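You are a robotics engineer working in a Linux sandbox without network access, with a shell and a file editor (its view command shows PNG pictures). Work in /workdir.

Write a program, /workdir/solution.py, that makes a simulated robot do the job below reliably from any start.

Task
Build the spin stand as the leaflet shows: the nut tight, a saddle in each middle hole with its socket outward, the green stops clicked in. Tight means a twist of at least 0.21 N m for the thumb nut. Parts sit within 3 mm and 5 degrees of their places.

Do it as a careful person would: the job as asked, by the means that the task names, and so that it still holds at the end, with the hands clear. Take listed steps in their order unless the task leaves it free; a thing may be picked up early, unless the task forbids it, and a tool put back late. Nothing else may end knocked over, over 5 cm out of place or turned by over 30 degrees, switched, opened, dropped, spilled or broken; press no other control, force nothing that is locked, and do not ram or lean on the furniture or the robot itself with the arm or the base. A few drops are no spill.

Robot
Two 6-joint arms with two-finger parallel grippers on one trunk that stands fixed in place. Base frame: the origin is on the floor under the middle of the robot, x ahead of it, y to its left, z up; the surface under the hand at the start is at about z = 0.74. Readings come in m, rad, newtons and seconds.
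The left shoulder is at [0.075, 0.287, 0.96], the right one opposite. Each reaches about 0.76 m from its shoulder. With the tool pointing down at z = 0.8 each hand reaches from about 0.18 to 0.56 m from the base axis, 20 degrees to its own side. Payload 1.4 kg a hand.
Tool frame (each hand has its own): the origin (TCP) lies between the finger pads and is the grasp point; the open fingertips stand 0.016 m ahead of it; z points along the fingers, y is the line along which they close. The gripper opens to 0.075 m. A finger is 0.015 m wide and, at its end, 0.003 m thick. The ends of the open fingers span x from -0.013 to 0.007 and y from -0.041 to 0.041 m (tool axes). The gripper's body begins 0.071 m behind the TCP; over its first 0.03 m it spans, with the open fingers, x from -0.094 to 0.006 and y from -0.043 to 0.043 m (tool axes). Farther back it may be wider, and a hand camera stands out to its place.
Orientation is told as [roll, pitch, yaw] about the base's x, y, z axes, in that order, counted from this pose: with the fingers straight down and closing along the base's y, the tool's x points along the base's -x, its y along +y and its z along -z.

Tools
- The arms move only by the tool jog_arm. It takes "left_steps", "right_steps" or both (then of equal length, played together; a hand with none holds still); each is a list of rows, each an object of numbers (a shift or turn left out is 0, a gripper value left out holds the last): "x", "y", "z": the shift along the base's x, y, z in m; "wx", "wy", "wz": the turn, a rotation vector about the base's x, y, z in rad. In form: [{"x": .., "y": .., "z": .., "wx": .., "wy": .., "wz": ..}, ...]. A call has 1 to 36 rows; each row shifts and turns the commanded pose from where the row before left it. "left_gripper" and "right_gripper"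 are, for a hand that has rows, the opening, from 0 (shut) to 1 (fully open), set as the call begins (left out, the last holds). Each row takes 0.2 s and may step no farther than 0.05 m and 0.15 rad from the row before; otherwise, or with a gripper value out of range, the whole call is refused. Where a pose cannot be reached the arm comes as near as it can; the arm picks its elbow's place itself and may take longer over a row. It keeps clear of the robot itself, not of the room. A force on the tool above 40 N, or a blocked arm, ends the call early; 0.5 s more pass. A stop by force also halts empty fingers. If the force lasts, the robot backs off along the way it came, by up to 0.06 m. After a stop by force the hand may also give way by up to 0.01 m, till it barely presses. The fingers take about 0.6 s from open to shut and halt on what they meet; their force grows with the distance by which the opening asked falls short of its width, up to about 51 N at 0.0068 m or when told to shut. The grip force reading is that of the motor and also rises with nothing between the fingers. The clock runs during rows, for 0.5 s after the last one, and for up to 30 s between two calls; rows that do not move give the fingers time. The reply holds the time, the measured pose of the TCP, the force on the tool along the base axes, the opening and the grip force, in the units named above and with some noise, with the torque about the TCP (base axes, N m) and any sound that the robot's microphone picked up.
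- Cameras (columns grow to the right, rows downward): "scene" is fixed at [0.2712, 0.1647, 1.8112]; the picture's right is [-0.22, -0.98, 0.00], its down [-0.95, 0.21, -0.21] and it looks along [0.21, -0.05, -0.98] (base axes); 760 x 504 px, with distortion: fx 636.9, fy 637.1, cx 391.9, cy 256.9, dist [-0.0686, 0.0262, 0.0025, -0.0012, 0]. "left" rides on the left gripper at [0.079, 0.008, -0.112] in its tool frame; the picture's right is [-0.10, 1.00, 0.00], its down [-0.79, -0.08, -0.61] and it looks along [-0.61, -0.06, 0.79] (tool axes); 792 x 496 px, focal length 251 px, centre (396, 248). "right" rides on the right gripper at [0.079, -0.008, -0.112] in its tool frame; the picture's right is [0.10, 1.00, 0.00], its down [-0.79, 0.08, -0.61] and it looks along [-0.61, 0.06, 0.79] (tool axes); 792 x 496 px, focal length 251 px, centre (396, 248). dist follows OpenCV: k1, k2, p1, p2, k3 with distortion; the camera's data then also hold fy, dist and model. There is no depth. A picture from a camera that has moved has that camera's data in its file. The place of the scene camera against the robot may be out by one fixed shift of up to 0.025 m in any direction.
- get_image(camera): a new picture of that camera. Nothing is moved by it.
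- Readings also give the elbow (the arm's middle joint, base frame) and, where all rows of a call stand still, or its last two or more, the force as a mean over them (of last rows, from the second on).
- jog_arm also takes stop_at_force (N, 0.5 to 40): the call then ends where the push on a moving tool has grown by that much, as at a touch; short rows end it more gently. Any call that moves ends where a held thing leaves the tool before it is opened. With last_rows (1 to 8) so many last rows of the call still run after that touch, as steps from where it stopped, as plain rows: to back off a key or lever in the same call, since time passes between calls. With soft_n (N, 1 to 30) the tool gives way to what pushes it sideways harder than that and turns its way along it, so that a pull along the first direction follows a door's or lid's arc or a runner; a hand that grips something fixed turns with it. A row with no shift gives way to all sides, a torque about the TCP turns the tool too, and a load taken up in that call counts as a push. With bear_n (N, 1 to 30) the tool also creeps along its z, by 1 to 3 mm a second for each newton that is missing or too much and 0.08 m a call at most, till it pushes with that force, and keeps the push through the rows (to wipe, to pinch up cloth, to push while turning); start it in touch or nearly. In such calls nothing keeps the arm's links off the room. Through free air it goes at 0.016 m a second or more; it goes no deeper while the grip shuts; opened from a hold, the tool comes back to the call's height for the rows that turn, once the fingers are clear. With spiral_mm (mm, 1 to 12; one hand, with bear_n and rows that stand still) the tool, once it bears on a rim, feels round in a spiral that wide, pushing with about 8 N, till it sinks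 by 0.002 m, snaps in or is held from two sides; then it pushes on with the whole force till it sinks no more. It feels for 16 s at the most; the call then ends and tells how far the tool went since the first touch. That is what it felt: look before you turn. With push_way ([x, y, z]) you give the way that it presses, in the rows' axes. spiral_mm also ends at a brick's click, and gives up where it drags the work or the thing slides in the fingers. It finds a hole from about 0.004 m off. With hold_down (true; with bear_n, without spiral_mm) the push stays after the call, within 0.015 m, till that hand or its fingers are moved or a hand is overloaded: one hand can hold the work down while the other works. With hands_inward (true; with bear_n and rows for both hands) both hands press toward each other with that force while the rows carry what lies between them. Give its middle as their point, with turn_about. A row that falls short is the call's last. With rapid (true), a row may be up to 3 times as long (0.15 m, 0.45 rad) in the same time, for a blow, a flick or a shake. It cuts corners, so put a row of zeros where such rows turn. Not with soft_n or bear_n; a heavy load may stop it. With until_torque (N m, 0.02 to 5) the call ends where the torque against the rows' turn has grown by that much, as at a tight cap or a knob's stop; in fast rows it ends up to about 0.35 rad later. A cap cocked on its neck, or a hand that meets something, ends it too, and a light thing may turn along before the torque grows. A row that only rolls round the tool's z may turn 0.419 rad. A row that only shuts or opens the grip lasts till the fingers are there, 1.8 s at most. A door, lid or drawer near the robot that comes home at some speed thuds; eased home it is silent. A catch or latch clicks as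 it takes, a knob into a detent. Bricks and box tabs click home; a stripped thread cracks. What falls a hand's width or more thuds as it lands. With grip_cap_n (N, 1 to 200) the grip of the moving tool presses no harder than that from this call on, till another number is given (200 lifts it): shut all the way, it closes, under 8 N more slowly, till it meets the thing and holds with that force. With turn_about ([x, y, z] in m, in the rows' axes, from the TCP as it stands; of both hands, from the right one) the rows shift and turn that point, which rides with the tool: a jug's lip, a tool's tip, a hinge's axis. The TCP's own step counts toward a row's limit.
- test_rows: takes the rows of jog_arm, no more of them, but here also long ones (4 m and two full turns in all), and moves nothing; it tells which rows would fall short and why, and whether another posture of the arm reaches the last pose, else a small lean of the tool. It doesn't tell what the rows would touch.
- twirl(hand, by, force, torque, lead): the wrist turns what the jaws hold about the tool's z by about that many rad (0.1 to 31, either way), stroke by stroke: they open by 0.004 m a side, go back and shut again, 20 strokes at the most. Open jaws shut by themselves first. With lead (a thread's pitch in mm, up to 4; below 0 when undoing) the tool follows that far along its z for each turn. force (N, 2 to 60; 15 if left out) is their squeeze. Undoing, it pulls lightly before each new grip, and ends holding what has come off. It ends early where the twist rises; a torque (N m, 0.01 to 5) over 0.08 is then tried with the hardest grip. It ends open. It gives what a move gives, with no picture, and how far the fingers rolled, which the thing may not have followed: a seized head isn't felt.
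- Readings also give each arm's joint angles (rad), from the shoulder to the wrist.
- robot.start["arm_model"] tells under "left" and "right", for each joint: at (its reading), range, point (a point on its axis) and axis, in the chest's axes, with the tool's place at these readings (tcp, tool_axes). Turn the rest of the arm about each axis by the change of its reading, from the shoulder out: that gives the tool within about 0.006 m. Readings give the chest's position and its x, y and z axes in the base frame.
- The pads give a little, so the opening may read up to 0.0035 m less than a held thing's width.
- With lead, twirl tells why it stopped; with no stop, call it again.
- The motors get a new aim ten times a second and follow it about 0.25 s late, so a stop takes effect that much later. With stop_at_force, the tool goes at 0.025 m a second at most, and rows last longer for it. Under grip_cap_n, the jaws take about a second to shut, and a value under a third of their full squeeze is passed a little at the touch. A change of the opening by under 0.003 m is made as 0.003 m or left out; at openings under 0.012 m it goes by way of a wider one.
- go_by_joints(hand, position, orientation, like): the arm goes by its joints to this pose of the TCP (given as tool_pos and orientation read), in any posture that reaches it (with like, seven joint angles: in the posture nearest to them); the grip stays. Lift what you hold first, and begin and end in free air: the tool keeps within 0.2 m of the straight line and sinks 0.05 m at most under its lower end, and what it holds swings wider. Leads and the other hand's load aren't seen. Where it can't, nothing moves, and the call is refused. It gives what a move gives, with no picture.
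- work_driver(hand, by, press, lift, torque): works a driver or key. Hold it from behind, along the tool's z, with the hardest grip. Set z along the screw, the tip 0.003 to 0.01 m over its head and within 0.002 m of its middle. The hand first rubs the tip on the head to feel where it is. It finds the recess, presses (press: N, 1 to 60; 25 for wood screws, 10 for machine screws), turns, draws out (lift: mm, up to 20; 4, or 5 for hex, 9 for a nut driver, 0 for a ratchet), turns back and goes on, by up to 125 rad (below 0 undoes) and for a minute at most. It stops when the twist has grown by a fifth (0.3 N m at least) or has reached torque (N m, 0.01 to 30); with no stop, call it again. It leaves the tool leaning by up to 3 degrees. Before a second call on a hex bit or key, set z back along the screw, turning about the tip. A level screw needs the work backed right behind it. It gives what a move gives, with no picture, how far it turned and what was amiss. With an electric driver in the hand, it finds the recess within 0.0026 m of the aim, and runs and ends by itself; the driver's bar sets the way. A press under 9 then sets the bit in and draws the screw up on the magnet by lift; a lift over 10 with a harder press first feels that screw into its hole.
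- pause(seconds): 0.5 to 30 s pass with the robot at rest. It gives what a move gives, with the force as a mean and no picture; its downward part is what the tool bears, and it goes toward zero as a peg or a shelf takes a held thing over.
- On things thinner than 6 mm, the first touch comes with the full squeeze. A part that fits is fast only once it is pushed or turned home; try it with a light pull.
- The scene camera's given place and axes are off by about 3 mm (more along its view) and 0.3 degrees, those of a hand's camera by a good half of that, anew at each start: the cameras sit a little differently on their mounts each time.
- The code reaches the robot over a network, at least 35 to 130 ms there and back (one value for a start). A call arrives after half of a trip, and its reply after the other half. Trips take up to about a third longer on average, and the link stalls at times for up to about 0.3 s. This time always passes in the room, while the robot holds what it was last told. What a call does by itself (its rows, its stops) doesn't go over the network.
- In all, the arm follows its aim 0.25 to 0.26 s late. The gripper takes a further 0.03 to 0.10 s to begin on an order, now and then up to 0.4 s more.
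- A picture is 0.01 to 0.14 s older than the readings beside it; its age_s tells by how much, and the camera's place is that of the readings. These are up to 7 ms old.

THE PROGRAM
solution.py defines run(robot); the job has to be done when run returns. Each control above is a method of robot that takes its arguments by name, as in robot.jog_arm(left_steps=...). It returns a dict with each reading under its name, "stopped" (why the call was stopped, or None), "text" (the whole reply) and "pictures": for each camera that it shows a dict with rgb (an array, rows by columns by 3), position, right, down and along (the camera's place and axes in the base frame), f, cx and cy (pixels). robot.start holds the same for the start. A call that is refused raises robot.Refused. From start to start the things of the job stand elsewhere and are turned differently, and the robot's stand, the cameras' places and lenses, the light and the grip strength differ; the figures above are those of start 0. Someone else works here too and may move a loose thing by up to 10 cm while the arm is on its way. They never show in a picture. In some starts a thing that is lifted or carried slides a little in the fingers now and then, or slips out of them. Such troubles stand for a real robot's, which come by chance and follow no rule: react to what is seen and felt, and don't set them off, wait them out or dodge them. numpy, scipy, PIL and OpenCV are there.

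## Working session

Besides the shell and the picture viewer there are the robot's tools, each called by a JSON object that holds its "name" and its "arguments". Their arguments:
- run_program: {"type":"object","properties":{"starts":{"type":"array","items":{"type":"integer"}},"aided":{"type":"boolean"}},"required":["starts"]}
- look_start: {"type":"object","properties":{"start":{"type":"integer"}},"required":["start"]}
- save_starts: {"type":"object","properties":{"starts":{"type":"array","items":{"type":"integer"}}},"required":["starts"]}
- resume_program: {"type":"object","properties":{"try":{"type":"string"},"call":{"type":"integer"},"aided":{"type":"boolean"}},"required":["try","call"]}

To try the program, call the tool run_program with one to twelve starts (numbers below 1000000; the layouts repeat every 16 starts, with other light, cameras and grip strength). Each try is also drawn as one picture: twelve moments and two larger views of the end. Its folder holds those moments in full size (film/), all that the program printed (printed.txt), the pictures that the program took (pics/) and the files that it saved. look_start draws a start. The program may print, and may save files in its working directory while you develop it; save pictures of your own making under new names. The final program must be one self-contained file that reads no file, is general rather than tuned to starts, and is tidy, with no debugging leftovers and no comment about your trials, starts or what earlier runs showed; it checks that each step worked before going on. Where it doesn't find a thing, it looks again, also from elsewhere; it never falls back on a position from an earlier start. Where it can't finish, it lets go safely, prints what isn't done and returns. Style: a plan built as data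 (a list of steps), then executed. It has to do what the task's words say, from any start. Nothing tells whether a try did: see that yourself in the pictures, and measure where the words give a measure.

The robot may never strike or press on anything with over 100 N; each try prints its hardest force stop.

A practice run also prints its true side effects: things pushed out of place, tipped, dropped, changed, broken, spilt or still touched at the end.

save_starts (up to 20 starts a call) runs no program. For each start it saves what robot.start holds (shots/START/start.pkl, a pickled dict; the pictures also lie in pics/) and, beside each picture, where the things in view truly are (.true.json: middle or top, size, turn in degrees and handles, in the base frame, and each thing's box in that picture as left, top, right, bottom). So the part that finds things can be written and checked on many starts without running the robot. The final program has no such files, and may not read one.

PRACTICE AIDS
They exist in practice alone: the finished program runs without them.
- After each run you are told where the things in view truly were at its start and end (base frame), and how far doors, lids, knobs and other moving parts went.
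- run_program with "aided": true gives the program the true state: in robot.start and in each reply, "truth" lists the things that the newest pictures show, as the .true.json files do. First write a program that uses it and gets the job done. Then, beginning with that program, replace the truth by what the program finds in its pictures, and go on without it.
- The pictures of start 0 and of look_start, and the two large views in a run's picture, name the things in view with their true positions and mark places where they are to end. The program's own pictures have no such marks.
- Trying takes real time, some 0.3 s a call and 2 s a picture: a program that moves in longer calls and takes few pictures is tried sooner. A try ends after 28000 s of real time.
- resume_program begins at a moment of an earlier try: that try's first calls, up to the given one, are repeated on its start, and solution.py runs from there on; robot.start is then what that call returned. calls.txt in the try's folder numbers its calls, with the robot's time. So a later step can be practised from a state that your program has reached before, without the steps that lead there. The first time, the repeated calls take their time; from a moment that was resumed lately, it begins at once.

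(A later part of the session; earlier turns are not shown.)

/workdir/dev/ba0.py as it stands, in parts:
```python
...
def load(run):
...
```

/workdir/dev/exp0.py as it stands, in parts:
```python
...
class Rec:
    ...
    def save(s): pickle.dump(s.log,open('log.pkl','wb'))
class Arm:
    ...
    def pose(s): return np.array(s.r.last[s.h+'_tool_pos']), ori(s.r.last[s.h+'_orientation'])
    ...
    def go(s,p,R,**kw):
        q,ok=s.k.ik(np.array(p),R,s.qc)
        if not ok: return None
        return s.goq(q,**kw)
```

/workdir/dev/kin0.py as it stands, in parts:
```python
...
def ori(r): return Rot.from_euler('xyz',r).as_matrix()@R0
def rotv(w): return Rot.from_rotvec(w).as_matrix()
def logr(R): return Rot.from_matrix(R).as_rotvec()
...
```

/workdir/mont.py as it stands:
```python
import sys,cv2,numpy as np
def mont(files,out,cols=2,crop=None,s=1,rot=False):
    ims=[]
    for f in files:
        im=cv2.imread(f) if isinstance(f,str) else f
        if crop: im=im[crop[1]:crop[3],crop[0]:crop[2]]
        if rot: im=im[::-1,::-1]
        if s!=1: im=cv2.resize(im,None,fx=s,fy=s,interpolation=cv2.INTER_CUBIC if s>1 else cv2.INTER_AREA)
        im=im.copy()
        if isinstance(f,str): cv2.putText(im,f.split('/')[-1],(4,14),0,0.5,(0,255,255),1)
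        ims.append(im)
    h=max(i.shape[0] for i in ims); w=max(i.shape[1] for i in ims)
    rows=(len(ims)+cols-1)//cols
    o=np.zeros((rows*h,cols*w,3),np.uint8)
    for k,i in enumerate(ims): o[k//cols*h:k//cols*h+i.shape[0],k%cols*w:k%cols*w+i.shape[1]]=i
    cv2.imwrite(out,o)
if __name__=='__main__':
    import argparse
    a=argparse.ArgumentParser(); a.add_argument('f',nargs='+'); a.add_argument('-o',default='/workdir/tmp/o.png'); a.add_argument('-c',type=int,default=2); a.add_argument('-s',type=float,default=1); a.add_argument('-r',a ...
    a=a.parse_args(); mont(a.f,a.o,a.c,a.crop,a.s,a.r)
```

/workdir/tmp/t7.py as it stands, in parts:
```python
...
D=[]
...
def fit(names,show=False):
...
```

```bash
cd /workdir; cat > tmp/t8.py <<'EOF'
import sys; sys.path.insert(0,'/workdir/dev'); sys.path.insert(0,'/workdir/tmp')
from t7 import *
# relinearise: remove second order part of the offsets + base tilt model
for run in ['004_start0','004_start1','004_start2','004_start12']:
    K,V,L=pickle.load(open(f'/workdir/tmp/ba_{run}.pkl','rb'))
    for k,(r_,h,d) in enumerate(D):
        if r_!=run: continue
        def model(x,v):
            p,R=K[h].fk(v['q']+x[:6]); Rb=rotv([x[6],x[7],0]); b=K[h].pt[0]
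            return Rb@(p+R@(v['off']+x[8:11])-b)+b+x[11:14],Rb@R@v['Rtc']
        def res(x):
            o=[]
            for _,_,v in d:
                t,R=model(x,v); o.append(np.r_[(v['t']-t)/.001,logr(v['R']@R.T)/.003])
            return np.r_[np.concatenate(o),x/np.r_[[.1]*8,[.005]*6]]
        x=least_squares(res,np.zeros(14)).x
        print(run[4:],h[0],x[:6]*1000,x[6:8]*1000,x[8:11]*1000,x[11:]*1000)
        nd=[]
        for F,e,v in d:
            t,R=model(x,v); nd.append((F,np.r_[v['t']-t,logr(v['R']@R.T)],v))
        D[k]=(r_,h,nd)
b=['off','he','base','scale','baser']
fit(b)
for n in ['her','grav','gravx','gsign','dir','lag','gain','sin','sin2','len','twist']: fit(b+[n])
b+=['dir']
for n in ['her','grav','gravx','gsign','gain','sin','sin2','len','twist']: fit(b+[n])
fit(b+['grav','twist'],True)
EOF
python3 tmp/t8.py
```

```text
start0 r [ -4.3  15.4  -0.7  53.8 -14.5  10. ] [-4.2 -9.2] [ 1.2  0.1 -3.8] [11.9 -8.4  0.3]
start0 l [ 6.8 26.9  3.7  2.3  4.2 29.8] [  1.2 -16.3] [ 1.8 -0.7 -0.9] [3.8 0.5 5.3]
start1 r [ 5.2 39.   0.8 30.8 27.2 39.6] [  2.9 -36.6] [ 0.1 -3.5 -0.8] [ 9.5 -5.1  1.6]
start1 l [-11.2  10.5  -7.3 -77.4 -24.1   6.3] [-1.  -6.6] [ 3.7  1.1 -4.2] [-16.6  -0.7   4.3]
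start2 r [ -2.5  20.3   5.1   1.7  -7.9 101.2] [  0.9 -14.6] [-2.2  2.  -0.8] [11.4 -7.8  3. ]
start2 l [  6.9  20.2   3.6  22.8  31.2 -39. ] [ -0.  -18.4] [ 2.4  1.4 -4.7] [12.9  0.1  1.4]
start12 r [  4.1  17.9 -12.8  97.4   5.8 -56. ] [  3.6 -17.9] [ 0.3 -1.2 -1.4] [19.5  7.9 -7.9]
start12 l [-10.3  29.   11.7 -25.8 -35.  -70.9] [  2.1 -24.9] [-0.1 -0.6 -1.8] [-3.6 10.4  5.1]
['off', 'he', 'base', 'scale', 'baser'] LOO [1.33, 0.97, 0.92, 3.13, 6.22, 2.85]
['off', 'he', 'base', 'scale', 'baser', 'her'] LOO [1.26, 0.92, 0.93, 3.6, 6.44, 2.85]
['off', 'he', 'base', 'scale', 'baser', 'grav'] LOO [1.33, 0.93, 0.9, 2.82, 5.77, 2.7]
['off', 'he', 'base', 'scale', 'baser', 'gravx'] LOO [1.32, 0.94, 0.91, 2.76, 5.76, 2.82]
['off', 'he', 'base', 'scale', 'baser', 'gsign'] LOO [1.25, 0.93, 0.91, 2.77, 5.92, 2.72]
['off', 'he', 'base', 'scale', 'baser', 'dir'] LOO [1.46, 0.96, 0.91, 2.75, 5.77, 2.22]
['off', 'he', 'base', 'scale', 'baser', 'lag'] LOO [1.46, 0.98, 1.03, 3.09, 6.2, 2.16]
['off', 'he', 'base', 'scale', 'baser', 'gain'] LOO [1.33, 0.92, 0.88, 2.85, 5.89, 2.59]
['off', 'he', 'base', 'scale', 'baser', 'sin'] LOO [1.35, 0.94, 0.95, 2.88, 6.09, 2.65]
['off', 'he', 'base', 'scale', 'baser', 'sin2'] LOO [1.37, 0.96, 0.98, 2.97, 6.1, 2.74]
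['off', 'he', 'base', 'scale', 'baser', 'len'] LOO [1.35, 1.01, 0.93, 3.13, 6.21, 2.85]
['off', 'he', 'base', 'scale', 'baser', 'twist'] LOO [1.27, 1.01, 0.96, 3.37, 6.77, 2.73]
['off', 'he', 'base', 'scale', 'baser', 'dir', 'her'] LOO [1.36, 0.91, 0.91, 2.85, 6.09, 2.26]
['off', 'he', 'base', 'scale', 'baser', 'dir', 'grav'] LOO [1.42, 0.94, 0.84, 2.58, 5.56, 2.16]
['off', 'he', 'base', 'scale', 'baser', 'dir', 'gravx'] LOO [1.41, 0.94, 0.84, 2.55, 5.54, 2.22]
['off', 'he', 'base', 'scale', 'baser', 'dir', 'gsign'] LOO [1.42, 0.94, 0.89, 2.52, 5.57, 2.19]
['off', 'he', 'base', 'scale', 'baser', 'dir', 'gain'] LOO [1.42, 0.95, 0.86, 2.64, 5.73, 2.26]
['off', 'he', 'base', 'scale', 'baser', 'dir', 'sin'] LOO [1.44, 0.97, 0.95, 2.68, 5.84, 2.33]
['off', 'he', 'base', 'scale', 'baser', 'dir', 'sin2'] LOO [1.47, 1.0, 0.99, 2.82, 5.88, 2.37]
['off', 'he', 'base', 'scale', 'baser', 'dir', 'len'] LOO [1.46, 0.99, 0.91, 2.76, 5.77, 2.24]
['off', 'he', 'base', 'scale', 'baser', 'dir', 'twist'] LOO [1.43, 1.0, 0.92, 2.87, 6.16, 2.37]
start0 r off[ -2.2 -10.8   4.   12.   -0.6   2.5] he[-0.5  0.   1.1] base[-1.6 -0.1 -4. ] scale[8.8] baser[ 1.7 -3.1] dir[-0.3 -0.4  0.5 -0.2 -2.  -1.2] grav[ 0.6 -1.6 10.8  4.8] twist[-0.1  1.4 -3.1 -0.6 -3.5 -1.1  1.2] 
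start0 l off[ -0.6 -16.3  -0.7  17.3  -0.3   1. ] he[-1.4 -0.2  0.3] base[-3.1  0.3 -6.3] scale[14.5] baser[-1.8 -1.4] dir[-1.3 -1.3 -0.7 -1.4 -1.2 -1.4] grav[ 0.6 -0.4 10.3  9. ] twist[-3.4  2.1  3.5  2.   3.9 -2.5  5. ] 
start1 r off[ -1.1 -18.   -0.4   8.2  -0.3  -1.3] he[-0.3  0.9  0.4] base[-1.7 -0.9 -4.5] scale[10.8] baser[0.8 0.7] dir[-0.3 -1.2 -0.1 -0.6 -1.2 -1.1] grav[ 0.9 -0.3 10.9  3.4] twist[-2.2  0.4 -3.3 -1.1 -0.1 -2.7  0.1] 
start1 l off[  2.8 -17.9  -6.4  18.3   0.6  -0.6] he[-0.8  0.3 -0.9] base[-2.9  1.7 -6.5] scale[13.] baser[1.7 2.2] dir[-1.  -0.6  0.5 -0.4 -2.6 -1.6] grav[ 0.9 -0.5  4.7 -5.6] twist[-0.6  1.9 -2.2  1.1  1.6 -1.9  3.5] 
start2 r off[  6.  -19.6  -6.3  18.5  -2.    0.2] he[-0.7 -0.4  0.7] base[-2.4 -2.  -5.6] scale[14.3] baser[-0.8  0.4] dir[-0.5 -1.1 -0.3 -0.6 -0.7 -0.6] grav[0.8 0.3 6.8 9.8] twist[ 2.4 -6.6  2.8  3.5  3.   4.   5. ] 
start2 l off[  1.1 -17.2   6.2  18.7   1.8   2.5] he[-1.  -0.1  1.1] base[-2.   1.8 -4.9] scale[13.9] baser[ 1.3 -1.2] dir[-0.1 -1.4  0.2 -0.5 -1.4 -0.9] grav[ 1.  -2.4 11.1 -0.3] twist[ 0.2 -0.8 -0.1 -3.  -0.4  2.1  5.6] 
start12 r off[  4.5  -5.9  14.   12.  -10.  -12.9] he[-0.3 -0.4 -0.1] base[ 1.2 -2.   0. ] scale[2.2] baser[-2.1  1.5] dir[ 0.3 -2.4  0.9 -3.5 -0.5 -0.6] grav[ 0.6 -3.3 12.1 11.2] twist[ 12.3  -4.8   2.7   4.    0.6 -12.8  15.3] 
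start12 l off[  0.7 -14.9   0.8  17.5   0.6  -1.2] he[-0.7 -0.5  0.4] base[-2.4  0.9 -5.4] scale[12.5] baser[0.1 0. ] dir[-0.2 -1.   0.1 -0.2 -1.8 -1. ] grav[ 0.6 -1.2  9.5 18.5] twist[-2.3  1.  -0.2  1.   0.5 -1.   5.6] 
['off', 'he', 'base', 'scale', 'baser', 'dir', 'grav', 'twist'] LOO [1.4, 0.96, 0.88, 2.71, 5.96, 2.41]
```

```bash
cd /workdir; cat > solution.py <<'EOF'
import sys; sys.path.insert(0,'/workdir/dev')
from exp0 import *
np.set_printoptions(precision=1,suppress=True,linewidth=200)
def run(robot):
    rec=Rec(robot); L,R=Arm(rec,'left'),Arm(rec,'right')
    L.go([0.25,0.45,0.98],ori([0,0,0])); R.go([0.25,-0.45,0.98],ori([0,0,0]))
    rec.get_image(camera='scene')
    out=open('jit.txt','w')
    def rep(tag,A):
        p,Rr=A.pose(); print(tag,rec.last['time'],(p-A.p)*1000,np.degrees(logr(Rr@A.R.T)).round(2),rec.last[A.h+'_force'],file=out)
    R.go([0.47,-0.0,0.88],ori([0,-0.35,0.6])); rep('go',R)
    for i in range(10): rec.pause(seconds=0.5); rep('pause',R)
    for i in range(6): rec.jog_arm(right_steps=[{}]); rep('zero',R)
    for i in range(4): rec.jog_arm(left_steps=[{}]); rep('other',R)
    goal=R.p.copy(); Rg=R.R.copy()
    for k in range(3):
        goal=goal+[0.004,-0.003,-0.006]
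        for i in range(6):
            p,_=R.pose(); R.go(R.p+(goal-p)*(1 if i==0 else 0.7),Rg,still=0); print('  servo err',(R.pose()[0]-goal)*1000,file=out)
    R.go([0.47,-0.0,0.90],Rg); rep('up',R)
    for i in range(10): R.go(R.p+[0,0,-0.002],Rg,still=0); rep('down',R)
    R.go([0.3,-0.2,0.95],ori([0,-0.3,0.6]))
    for g in (1,0.5,0.2,0):
        rec.jog_arm(right_steps=[{}]*3,right_gripper=g); rec.get_image(camera='right'); print(g,rec.last['right_opening'],rec.last['right_grasp_force'])
    rec.jog_arm(right_steps=[{}]*3,right_gripper=1)
    R.go([0.36,-0.10,0.93],rotv([0,0,0.9])@ori([0,-0.9,0]))
    for yaw in (-1.6,-0.7,0.2,0.9):
        r=L.go([0.40,0.06,0.88],ori([0,0,yaw])); rep('L',L); rec.get_image(camera='right'); rec.get_image(camera='left')
    rec.get_image(camera='scene')
    rec.jog_arm(left_steps=[{}]*3,left_gripper=0); rec.get_image(camera='right')
    L.go([0.40,0.06,0.88],ori([0,0,-0.7])); rec.get_image(camera='right')
    L.go([0.3,0.4,0.95],ori([0,0,0]))
    for p,o in (([0.55,-0.02,0.95],[0,-0.6,0.2]),([0.66,0.0,0.92],[0,-1.0,0.2]),([0.68,0.0,0.98],[0,-1.1,0.3])):
        R.go(p,ori(o)); rec.get_image(camera='right')
    rec.save()
EOF
```

```text
(no output)
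```

{"name": "run_program", "arguments": {"starts": [2]}}

```text
start 2: the program ran to its end; ended at 92 s after 88 calls; force stops 0; side effects: none; picture: runs/005_start2/film.png
truly, at the start (base frame, m): bearing ring middle [0.483, 0.035, 0.76], turned -90.0 degrees; ball cage middle [0.553, 0.035, 0.761], turned -90.0 degrees; bearing ring middle [0.483, -0.035, 0.76], turned -90.0 degrees; red hub middle [0.304, 0.329, 0.778], turned -20.0 degrees; silver arm middle [0.628, 0.328, 0.757], turned -90.0 degrees; black arm middle [0.645, -0.126, 0.752], turned -95.0 degrees; clamp disc middle [0.553, -0.035, 0.76], turned -90.0 degrees; yellow saddle middle [0.425, 0.324, 0.749], turned -164.0 degrees; yellow saddle middle [0.433, 0.478, 0.749], turned 20.0 degrees; yellow saddle middle [0.552, 0.308, 0.749], turned 168.0 degrees; yellow saddle middle [0.497, 0.4, 0.749], turned 2.0 degrees; thumb nut middle [0.339, -0.022, 0.746], turned -66.0 degrees; green stop peg middle [0.582, 0.149, 0.748], turned 30.0 degrees; green stop peg middle [0.413, -0.032, 0.748], turned -178.0 degrees; green stop peg middle [0.573, 0.096, 0.748], turned -61.0 degrees; green stop peg middle [0.404, 0.007, 0.748], turned 178.0 degrees
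truly, at the end (base frame, m): bearing ring middle [0.483, 0.035, 0.76], turned -90.0 degrees; ball cage middle [0.553, 0.035, 0.761], turned -90.0 degrees; bearing ring middle [0.483, -0.035, 0.76], turned -90.0 degrees; red hub middle [0.304, 0.329, 0.778], turned -20.0 degrees; silver arm middle [0.628, 0.328, 0.757], turned -90.0 degrees; black arm middle [0.645, -0.126, 0.752], turned -95.0 degrees; clamp disc middle [0.553, -0.035, 0.76], turned -90.0 degrees; yellow saddle middle [0.425, 0.324, 0.749], turned -164.0 degrees; yellow saddle middle [0.552, 0.308, 0.749], turned 168.0 degrees; yellow saddle middle [0.497, 0.4, 0.749], turned 2.0 degrees; thumb nut middle [0.339, -0.022, 0.746], turned -66.0 degrees; green stop peg middle [0.582, 0.149, 0.748], turned 30.0 degrees; green stop peg middle [0.413, -0.032, 0.748], turned -178.0 degrees; green stop peg middle [0.573, 0.096, 0.748], turned -61.0 degrees; green stop peg middle [0.404, 0.007, 0.748], turned 178.0 degrees; spin stand leaflet middle [0.812, 0.163, 0.873], turned -86.0 degrees
1 0.075 0.0
0.5 0.038 0.0
0.2 0.015 0.1
0 0.0 43.6
```

```bash
cd /workdir/runs/005*; cat jit.txt; ls pics/*.png
```

```text
go 7.6 [-4.   0.3 -0.1] [-0.2  0.5  0.7] [-5.6, -4.4, 0.0]
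pause 8.8 [-3.9  0.3 -0.2] [-0.3  0.5  0.6] [-5.3, -4.0, -0.3]
pause 9.9 [-3.8  0.3 -0.2] [-0.3  0.5  0.6] [-5.1, -4.7, -0.8]
pause 11.1 [-3.7  0.3 -0.2] [-0.3  0.5  0.6] [-5.7, -3.6, -0.8]
pause 12.3 [-3.7  0.3 -0.2] [-0.3  0.5  0.6] [-4.8, -3.1, -0.9]
pause 13.4 [-3.7  0.3 -0.2] [-0.3  0.5  0.6] [-3.8, -2.8, 0.3]
pause 14.6 [-3.6  0.4 -0.3] [-0.3  0.5  0.6] [-3.7, -3.2, 0.2]
pause 15.8 [-3.6  0.4 -0.3] [-0.3  0.5  0.6] [-3.2, -3.1, -1.0]
pause 16.9 [-3.6  0.4 -0.3] [-0.3  0.5  0.6] [-3.6, -2.5, 0.4]
pause 18.1 [-3.5  0.4 -0.4] [-0.3  0.5  0.6] [-3.5, -2.3, 0.0]
pause 19.2 [-3.5  0.4 -0.4] [-0.3  0.5  0.6] [-2.5, -1.8, 0.3]
zero 20.1 [-3.5  0.4 -0.4] [-0.3  0.5  0.6] [-2.8, -1.1, 0.1]
zero 21.0 [-3.5  0.4 -0.4] [-0.3  0.5  0.6] [-2.8, -1.9, 0.1]
zero 21.8 [-3.5  0.4 -0.5] [-0.3  0.5  0.6] [-3.5, -1.6, -0.1]
zero 22.6 [-3.6  0.3 -0.3] [-0.3  0.5  0.6] [-2.8, -2.2, 0.4]
zero 23.5 [-3.6  0.3 -0.3] [-0.3  0.5  0.6] [-2.6, -2.9, 0.2]
zero 24.4 [-3.6  0.3 -0.3] [-0.3  0.5  0.6] [-1.5, -1.7, -0.3]
other 25.2 [-3.6  0.3 -0.4] [-0.3  0.5  0.6] [-2.4, -1.6, -0.1]
other 26.1 [-3.6  0.3 -0.4] [-0.3  0.5  0.6] [-2.2, -1.6, 0.8]
other 26.9 [-3.6  0.3 -0.4] [-0.3  0.5  0.6] [-2.5, -2.2, 0.9]
other 27.8 [-3.6  0.3 -0.4] [-0.3  0.5  0.6] [-2.3, -1.4, 0.1]
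  servo err [ 0.5 -0.7  0.5]
  servo err [ 1.  -0.5  0.5]
  servo err [ 1.1 -0.5  0.4]
  servo err [1.1 0.3 0.9]
  servo err [-0.1 -0.5 -1.1]
  servo err [-0.3  0.1 -1.7]
  servo err [-0.4  0.   2.6]
  servo err [0.7 0.5 2.7]
  servo err [-0.6 -0.2 -0.9]
  servo err [2.  1.3 0.9]
  servo err [-1.3 -0.7 -2.7]
  servo err [ 0.2  0.2 -1.5]
  servo err [-0.2 -0.5  4.1]
  servo err [-0.2 -0.7  0.6]
  servo err [ 0.2 -0.5  0.5]
  servo err [ 0.2 -0.3 -1.5]
  servo err [1.3 0.5 0.1]
  servo err [ 0.2  0.  -1. ]
up 44.6 [ 2.   0.1 -1.4] [ 0.2 -0.1  0.5] [-1.8, -1.1, -3.0]
down 45.4 [-0.3 -1.5 -1.6] [-0.2  0.4  0.4] [6.8, 4.4, 1.7]
down 46.3 [-0.8 -2.3 -1.2] [-0.3  0.6  0.4] [5.8, 3.5, 1.5]
down 47.2 [-0.4 -2.2 -0.5] [-0.2  0.5  0.4] [4.6, 2.3, 1.5]
down 48.0 [-0.7 -1.4 -0.6] [-0.2  0.5  0.4] [4.2, 1.2, 1.1]
down 49.0 [-0.9 -2.  -1. ] [-0.3  0.6  0.4] [-0.6, -1.1, -0.4]
down 49.9 [-0.6 -1.6 -0.3] [-0.2  0.4  0.4] [2.9, 3.4, 0.9]
down 50.8 [ 0.1 -1.   0.9] [-0.1  0.3  0.4] [2.8, 1.7, 1.3]
down 51.6 [ 0.  -1.2  1.1] [-0.1  0.3  0.4] [3.0, 2.3, 1.2]
down 52.5 [-0.6 -1.4  0.7] [-0.1  0.3  0.4] [2.2, 1.4, 1.5]
down 53.3 [-0.7 -1.6 -0.2] [-0.2  0.4  0.4] [3.1, 2.5, 1.0]
L 69.4 [-2.4 -1.8  2.8] [-0.2  0.1  0.7] [-5.6, 3.8, -2.2]
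L 71.9 [ 1.2 -0.3  1.1] [-0.4 -0.1 -0.6] [-6.6, 4.6, -1.0]
L 74.5 [-2.3 -0.  -1.4] [ 0.   0.4 -0.9] [6.8, -4.2, 0.2]
L 76.7 [-2.5 -0.  -1.6] [ 0.1  0.3 -0.9] [6.0, -2.8, -0.2]
pics/000_left.png
pics/000_right.png
pics/000_scene.png
pics/003_scene.png
pics/066_right.png
pics/068_right.png
pics/070_right.png
pics/073_right.png
pics/078_right.png
pics/079_left.png
pics/081_right.png
pics/082_left.png
pics/085_right.png
pics/086_left.png
pics/088_right.png
pics/089_left.png
pics/090_scene.png
pics/092_right.png
pics/095_right.png
pics/099_right.png
pics/101_right.png
pics/103_right.png
```

```bash
cd /workdir/runs/005*/pics; python3 /workdir/mont.py 078_right.png 081_right.png 085_right.png 088_right.png 095_right.png 073_right.png -o /workdir/tmp/a.png --crop 150 0 650 330 -s 1.6 -r;  python3 /workdir/mont.py 101_right.png 103_right.png -o /workdir/tmp/b.png --crop 100 0 700 330 -s 2.4 -r -c 1
```

```text
(no output)
```

View /workdir/tmp/a.png

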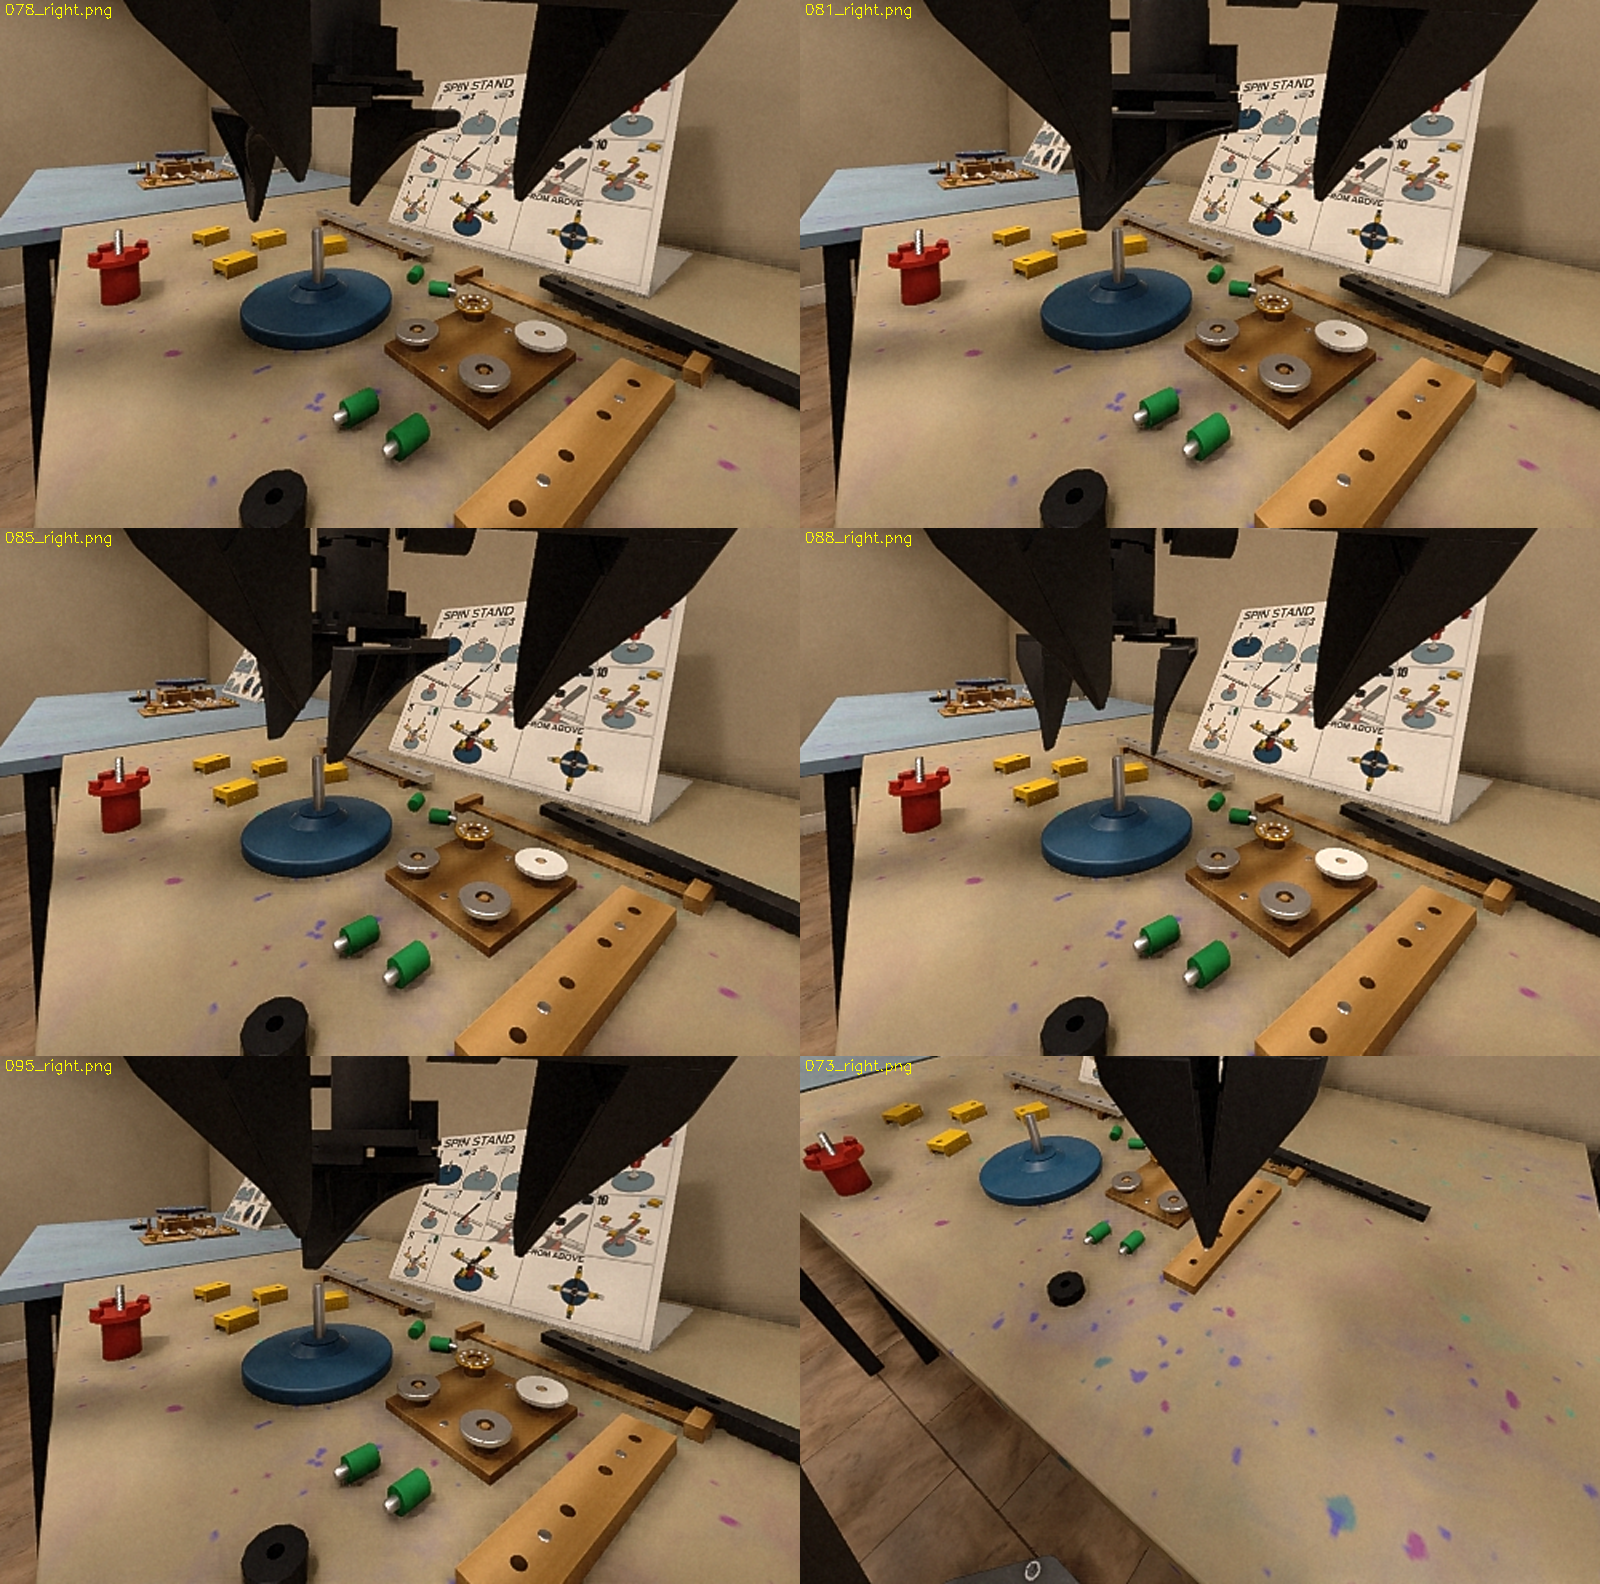

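View /workdir/tmp/b.png

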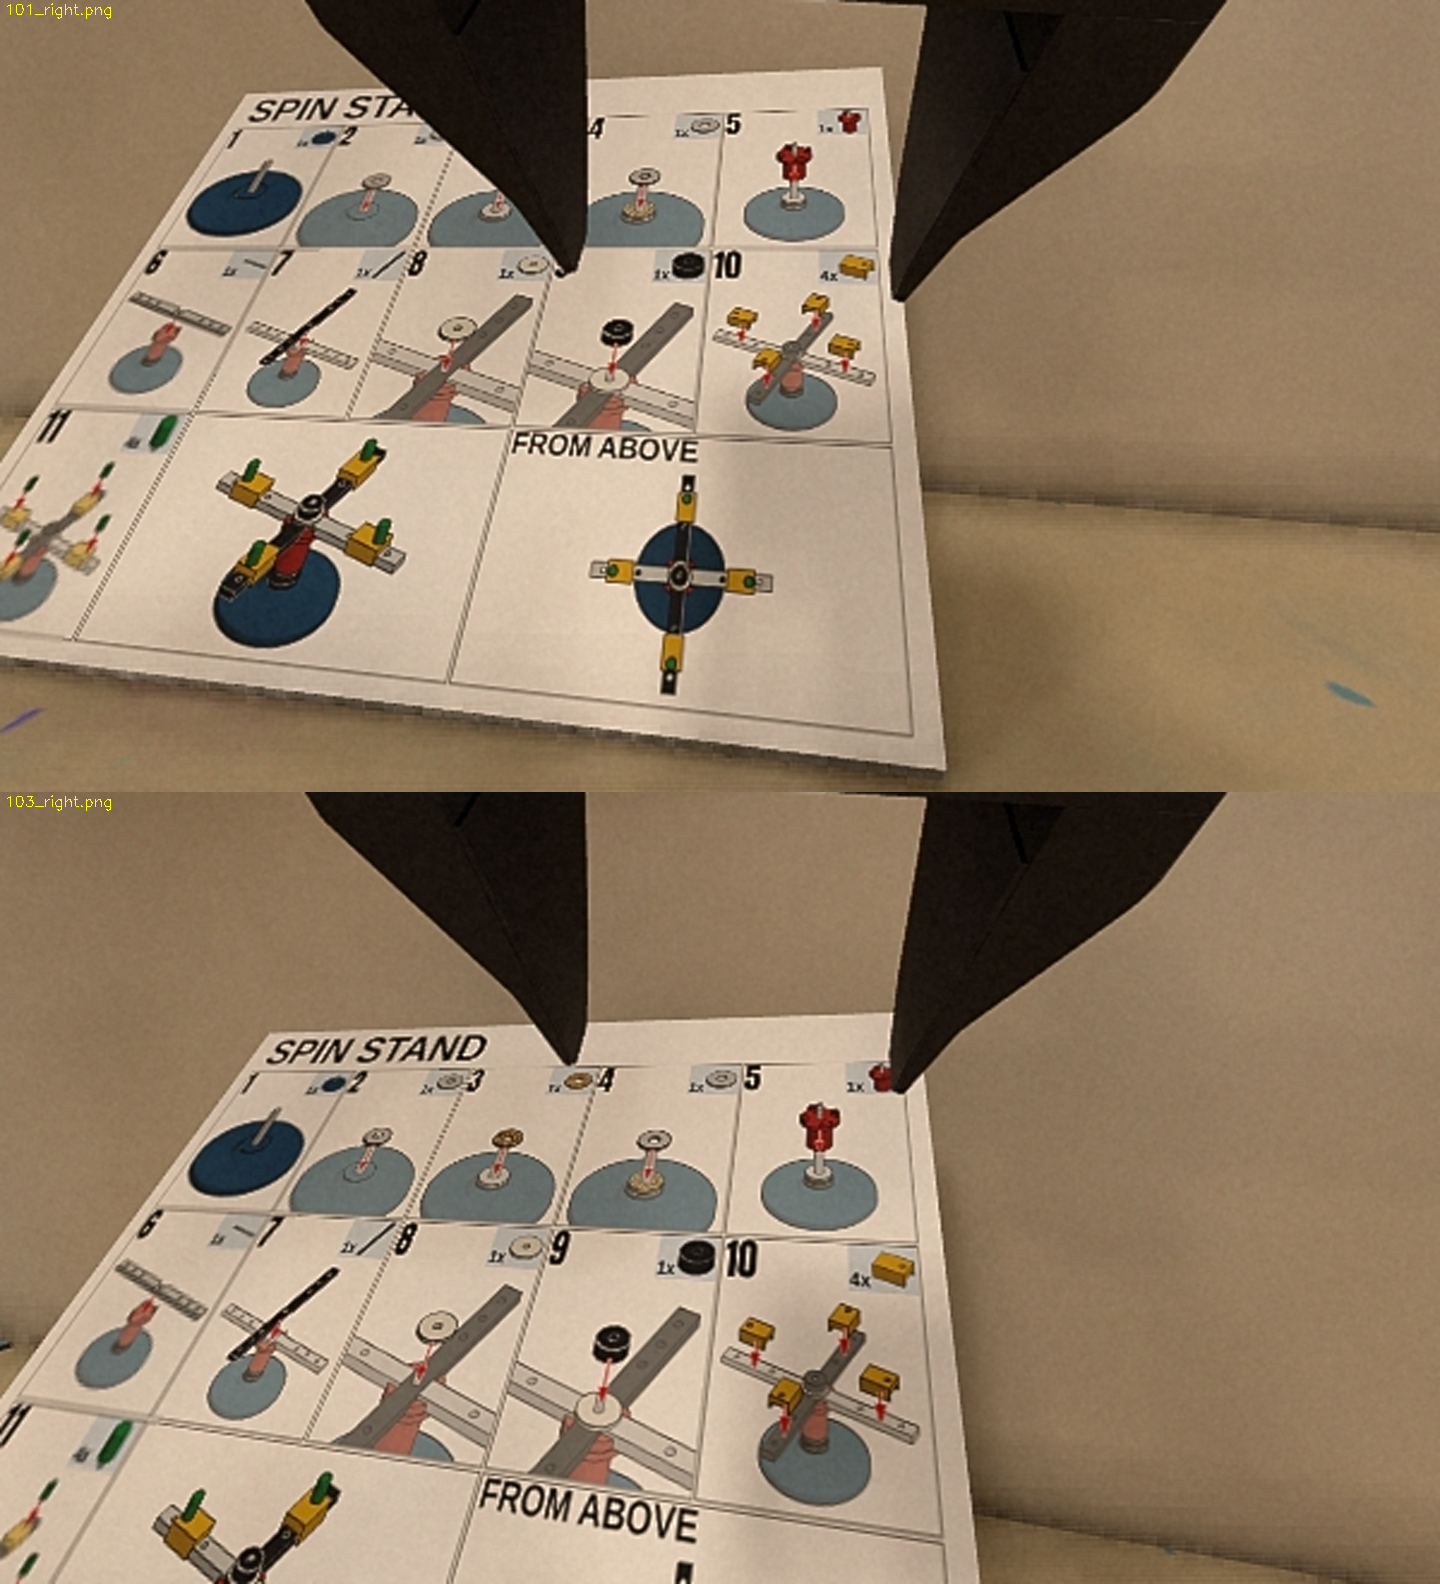

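```bash
cd /workdir
cat > solution.py <<'EOF'
import sys; sys.path.insert(0,'/workdir/dev')
from exp0 import *
np.set_printoptions(precision=1,suppress=True,linewidth=200)
def run(robot):
    rec=Rec(robot); L,R=Arm(rec,'left'),Arm(rec,'right')
    L.go([0.25,0.45,0.98],ori([0,0,0]))
    out=open('jit.txt','w')
    Rz=rotv([0,0,0.6])
    def rep(tag,A=R):
        p,Rr=A.pose(); print(tag,rec.last['time'],Rz.T@(p-A.p)*1000,np.degrees(Rz.T@logr(Rr@A.R.T)).round(2),Rz.T@rec.last[A.h+'_force'],rec.last['stopped'],file=out)
    def rows(ds,**kw):
        rec.jog_arm(right_steps=[dict(x=float(d[0]),y=float(d[1]),z=float(d[2])) for d in ds],**kw); R.p=R.p+np.sum(ds,0)
    Z=np.array([0,0,1e-3]); X=Rz[:,0]*1e-3; Y=Rz[:,1]*1e-3
    for P,pitch in (([0.47,-0.02,0.89],-0.35),([0.47,-0.02,0.89],-0.55)):
        R.go(P,ori([0,pitch,0.6])); rep('go')
        for i in range(5): rows([Z*10,Z*0,Z*0,-Z*10]); rep('A fast')
        for i in range(5): rows([Z*10,Z*0,Z*0]+[-Z]*10); rep('C slow')
        for i in range(3): rows([Z*10,Z*0,Z*0]+[-Z*0.4]*25); rep('C slower')
        for i in range(3): rows([Z*10]); rows([-Z*10],stop_at_force=20); rep('B stop')
        for i in range(4): rows([Z*10+Y*6,Z*0,-Y*6,Z*0]+[-Z]*10); rep('D side')
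        for i in range(8): rows([Y*0.5]); rep('y+.5')
        for i in range(8): rows([-Y*0.5]); rep('y-.5')
        for i in range(8): rows([X*0.5]); rep('x+.5')
        for i in range(8): rows([-X*0.5]); rep('x-.5')
        for i in range(8): rows([Z*0.01]); rep('tiny')
    rec.save()
EOF
```

```text
(no output)
```

{"name": "run_program", "arguments": {"starts": [2], "aided": true}}

```text
start 2: the program ran to its end; ended at 200 s after 129 calls; force stops 0; side effects: none; picture: runs/006_start2/film.png
truly, at the start (base frame, m): bearing ring middle [0.483, 0.035, 0.76], turned -90.0 degrees; ball cage middle [0.553, 0.035, 0.761], turned -90.0 degrees; bearing ring middle [0.483, -0.035, 0.76], turned -90.0 degrees; red hub middle [0.304, 0.329, 0.778], turned -20.0 degrees; silver arm middle [0.628, 0.328, 0.757], turned -90.0 degrees; black arm middle [0.645, -0.126, 0.752], turned -95.0 degrees; clamp disc middle [0.553, -0.035, 0.76], turned -90.0 degrees; yellow saddle middle [0.425, 0.324, 0.749], turned -164.0 degrees; yellow saddle middle [0.433, 0.478, 0.749], turned 20.0 degrees; yellow saddle middle [0.552, 0.308, 0.749], turned 168.0 degrees; yellow saddle middle [0.497, 0.4, 0.749], turned 2.0 degrees; thumb nut middle [0.339, -0.022, 0.746], turned -66.0 degrees; green stop peg middle [0.582, 0.149, 0.748], turned 30.0 degrees; green stop peg middle [0.413, -0.032, 0.748], turned -178.0 degrees; green stop peg middle [0.573, 0.096, 0.748], turned -61.0 degrees; green stop peg middle [0.404, 0.007, 0.748], turned 178.0 degrees
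truly, at the end (base frame, m): bearing ring middle [0.483, 0.035, 0.76], turned -90.0 degrees; ball cage middle [0.553, 0.035, 0.761], turned -90.0 degrees; bearing ring middle [0.483, -0.035, 0.76], turned -90.0 degrees; red hub middle [0.304, 0.329, 0.778], turned -20.0 degrees; silver arm middle [0.628, 0.328, 0.757], turned -90.0 degrees; black arm middle [0.645, -0.126, 0.752], turned -95.0 degrees; clamp disc middle [0.553, -0.035, 0.76], turned -90.0 degrees; yellow saddle middle [0.425, 0.324, 0.749], turned -164.0 degrees; yellow saddle middle [0.433, 0.478, 0.749], turned 20.0 degrees; yellow saddle middle [0.552, 0.308, 0.749], turned 168.0 degrees; yellow saddle middle [0.497, 0.4, 0.749], turned 2.0 degrees; thumb nut middle [0.339, -0.022, 0.746], turned -66.0 degrees; green stop peg middle [0.582, 0.149, 0.748], turned 30.0 degrees; green stop peg middle [0.413, -0.032, 0.748], turned -178.0 degrees; green stop peg middle [0.573, 0.096, 0.748], turned -61.0 degrees; green stop peg middle [0.404, 0.007, 0.748], turned 178.0 degrees
```

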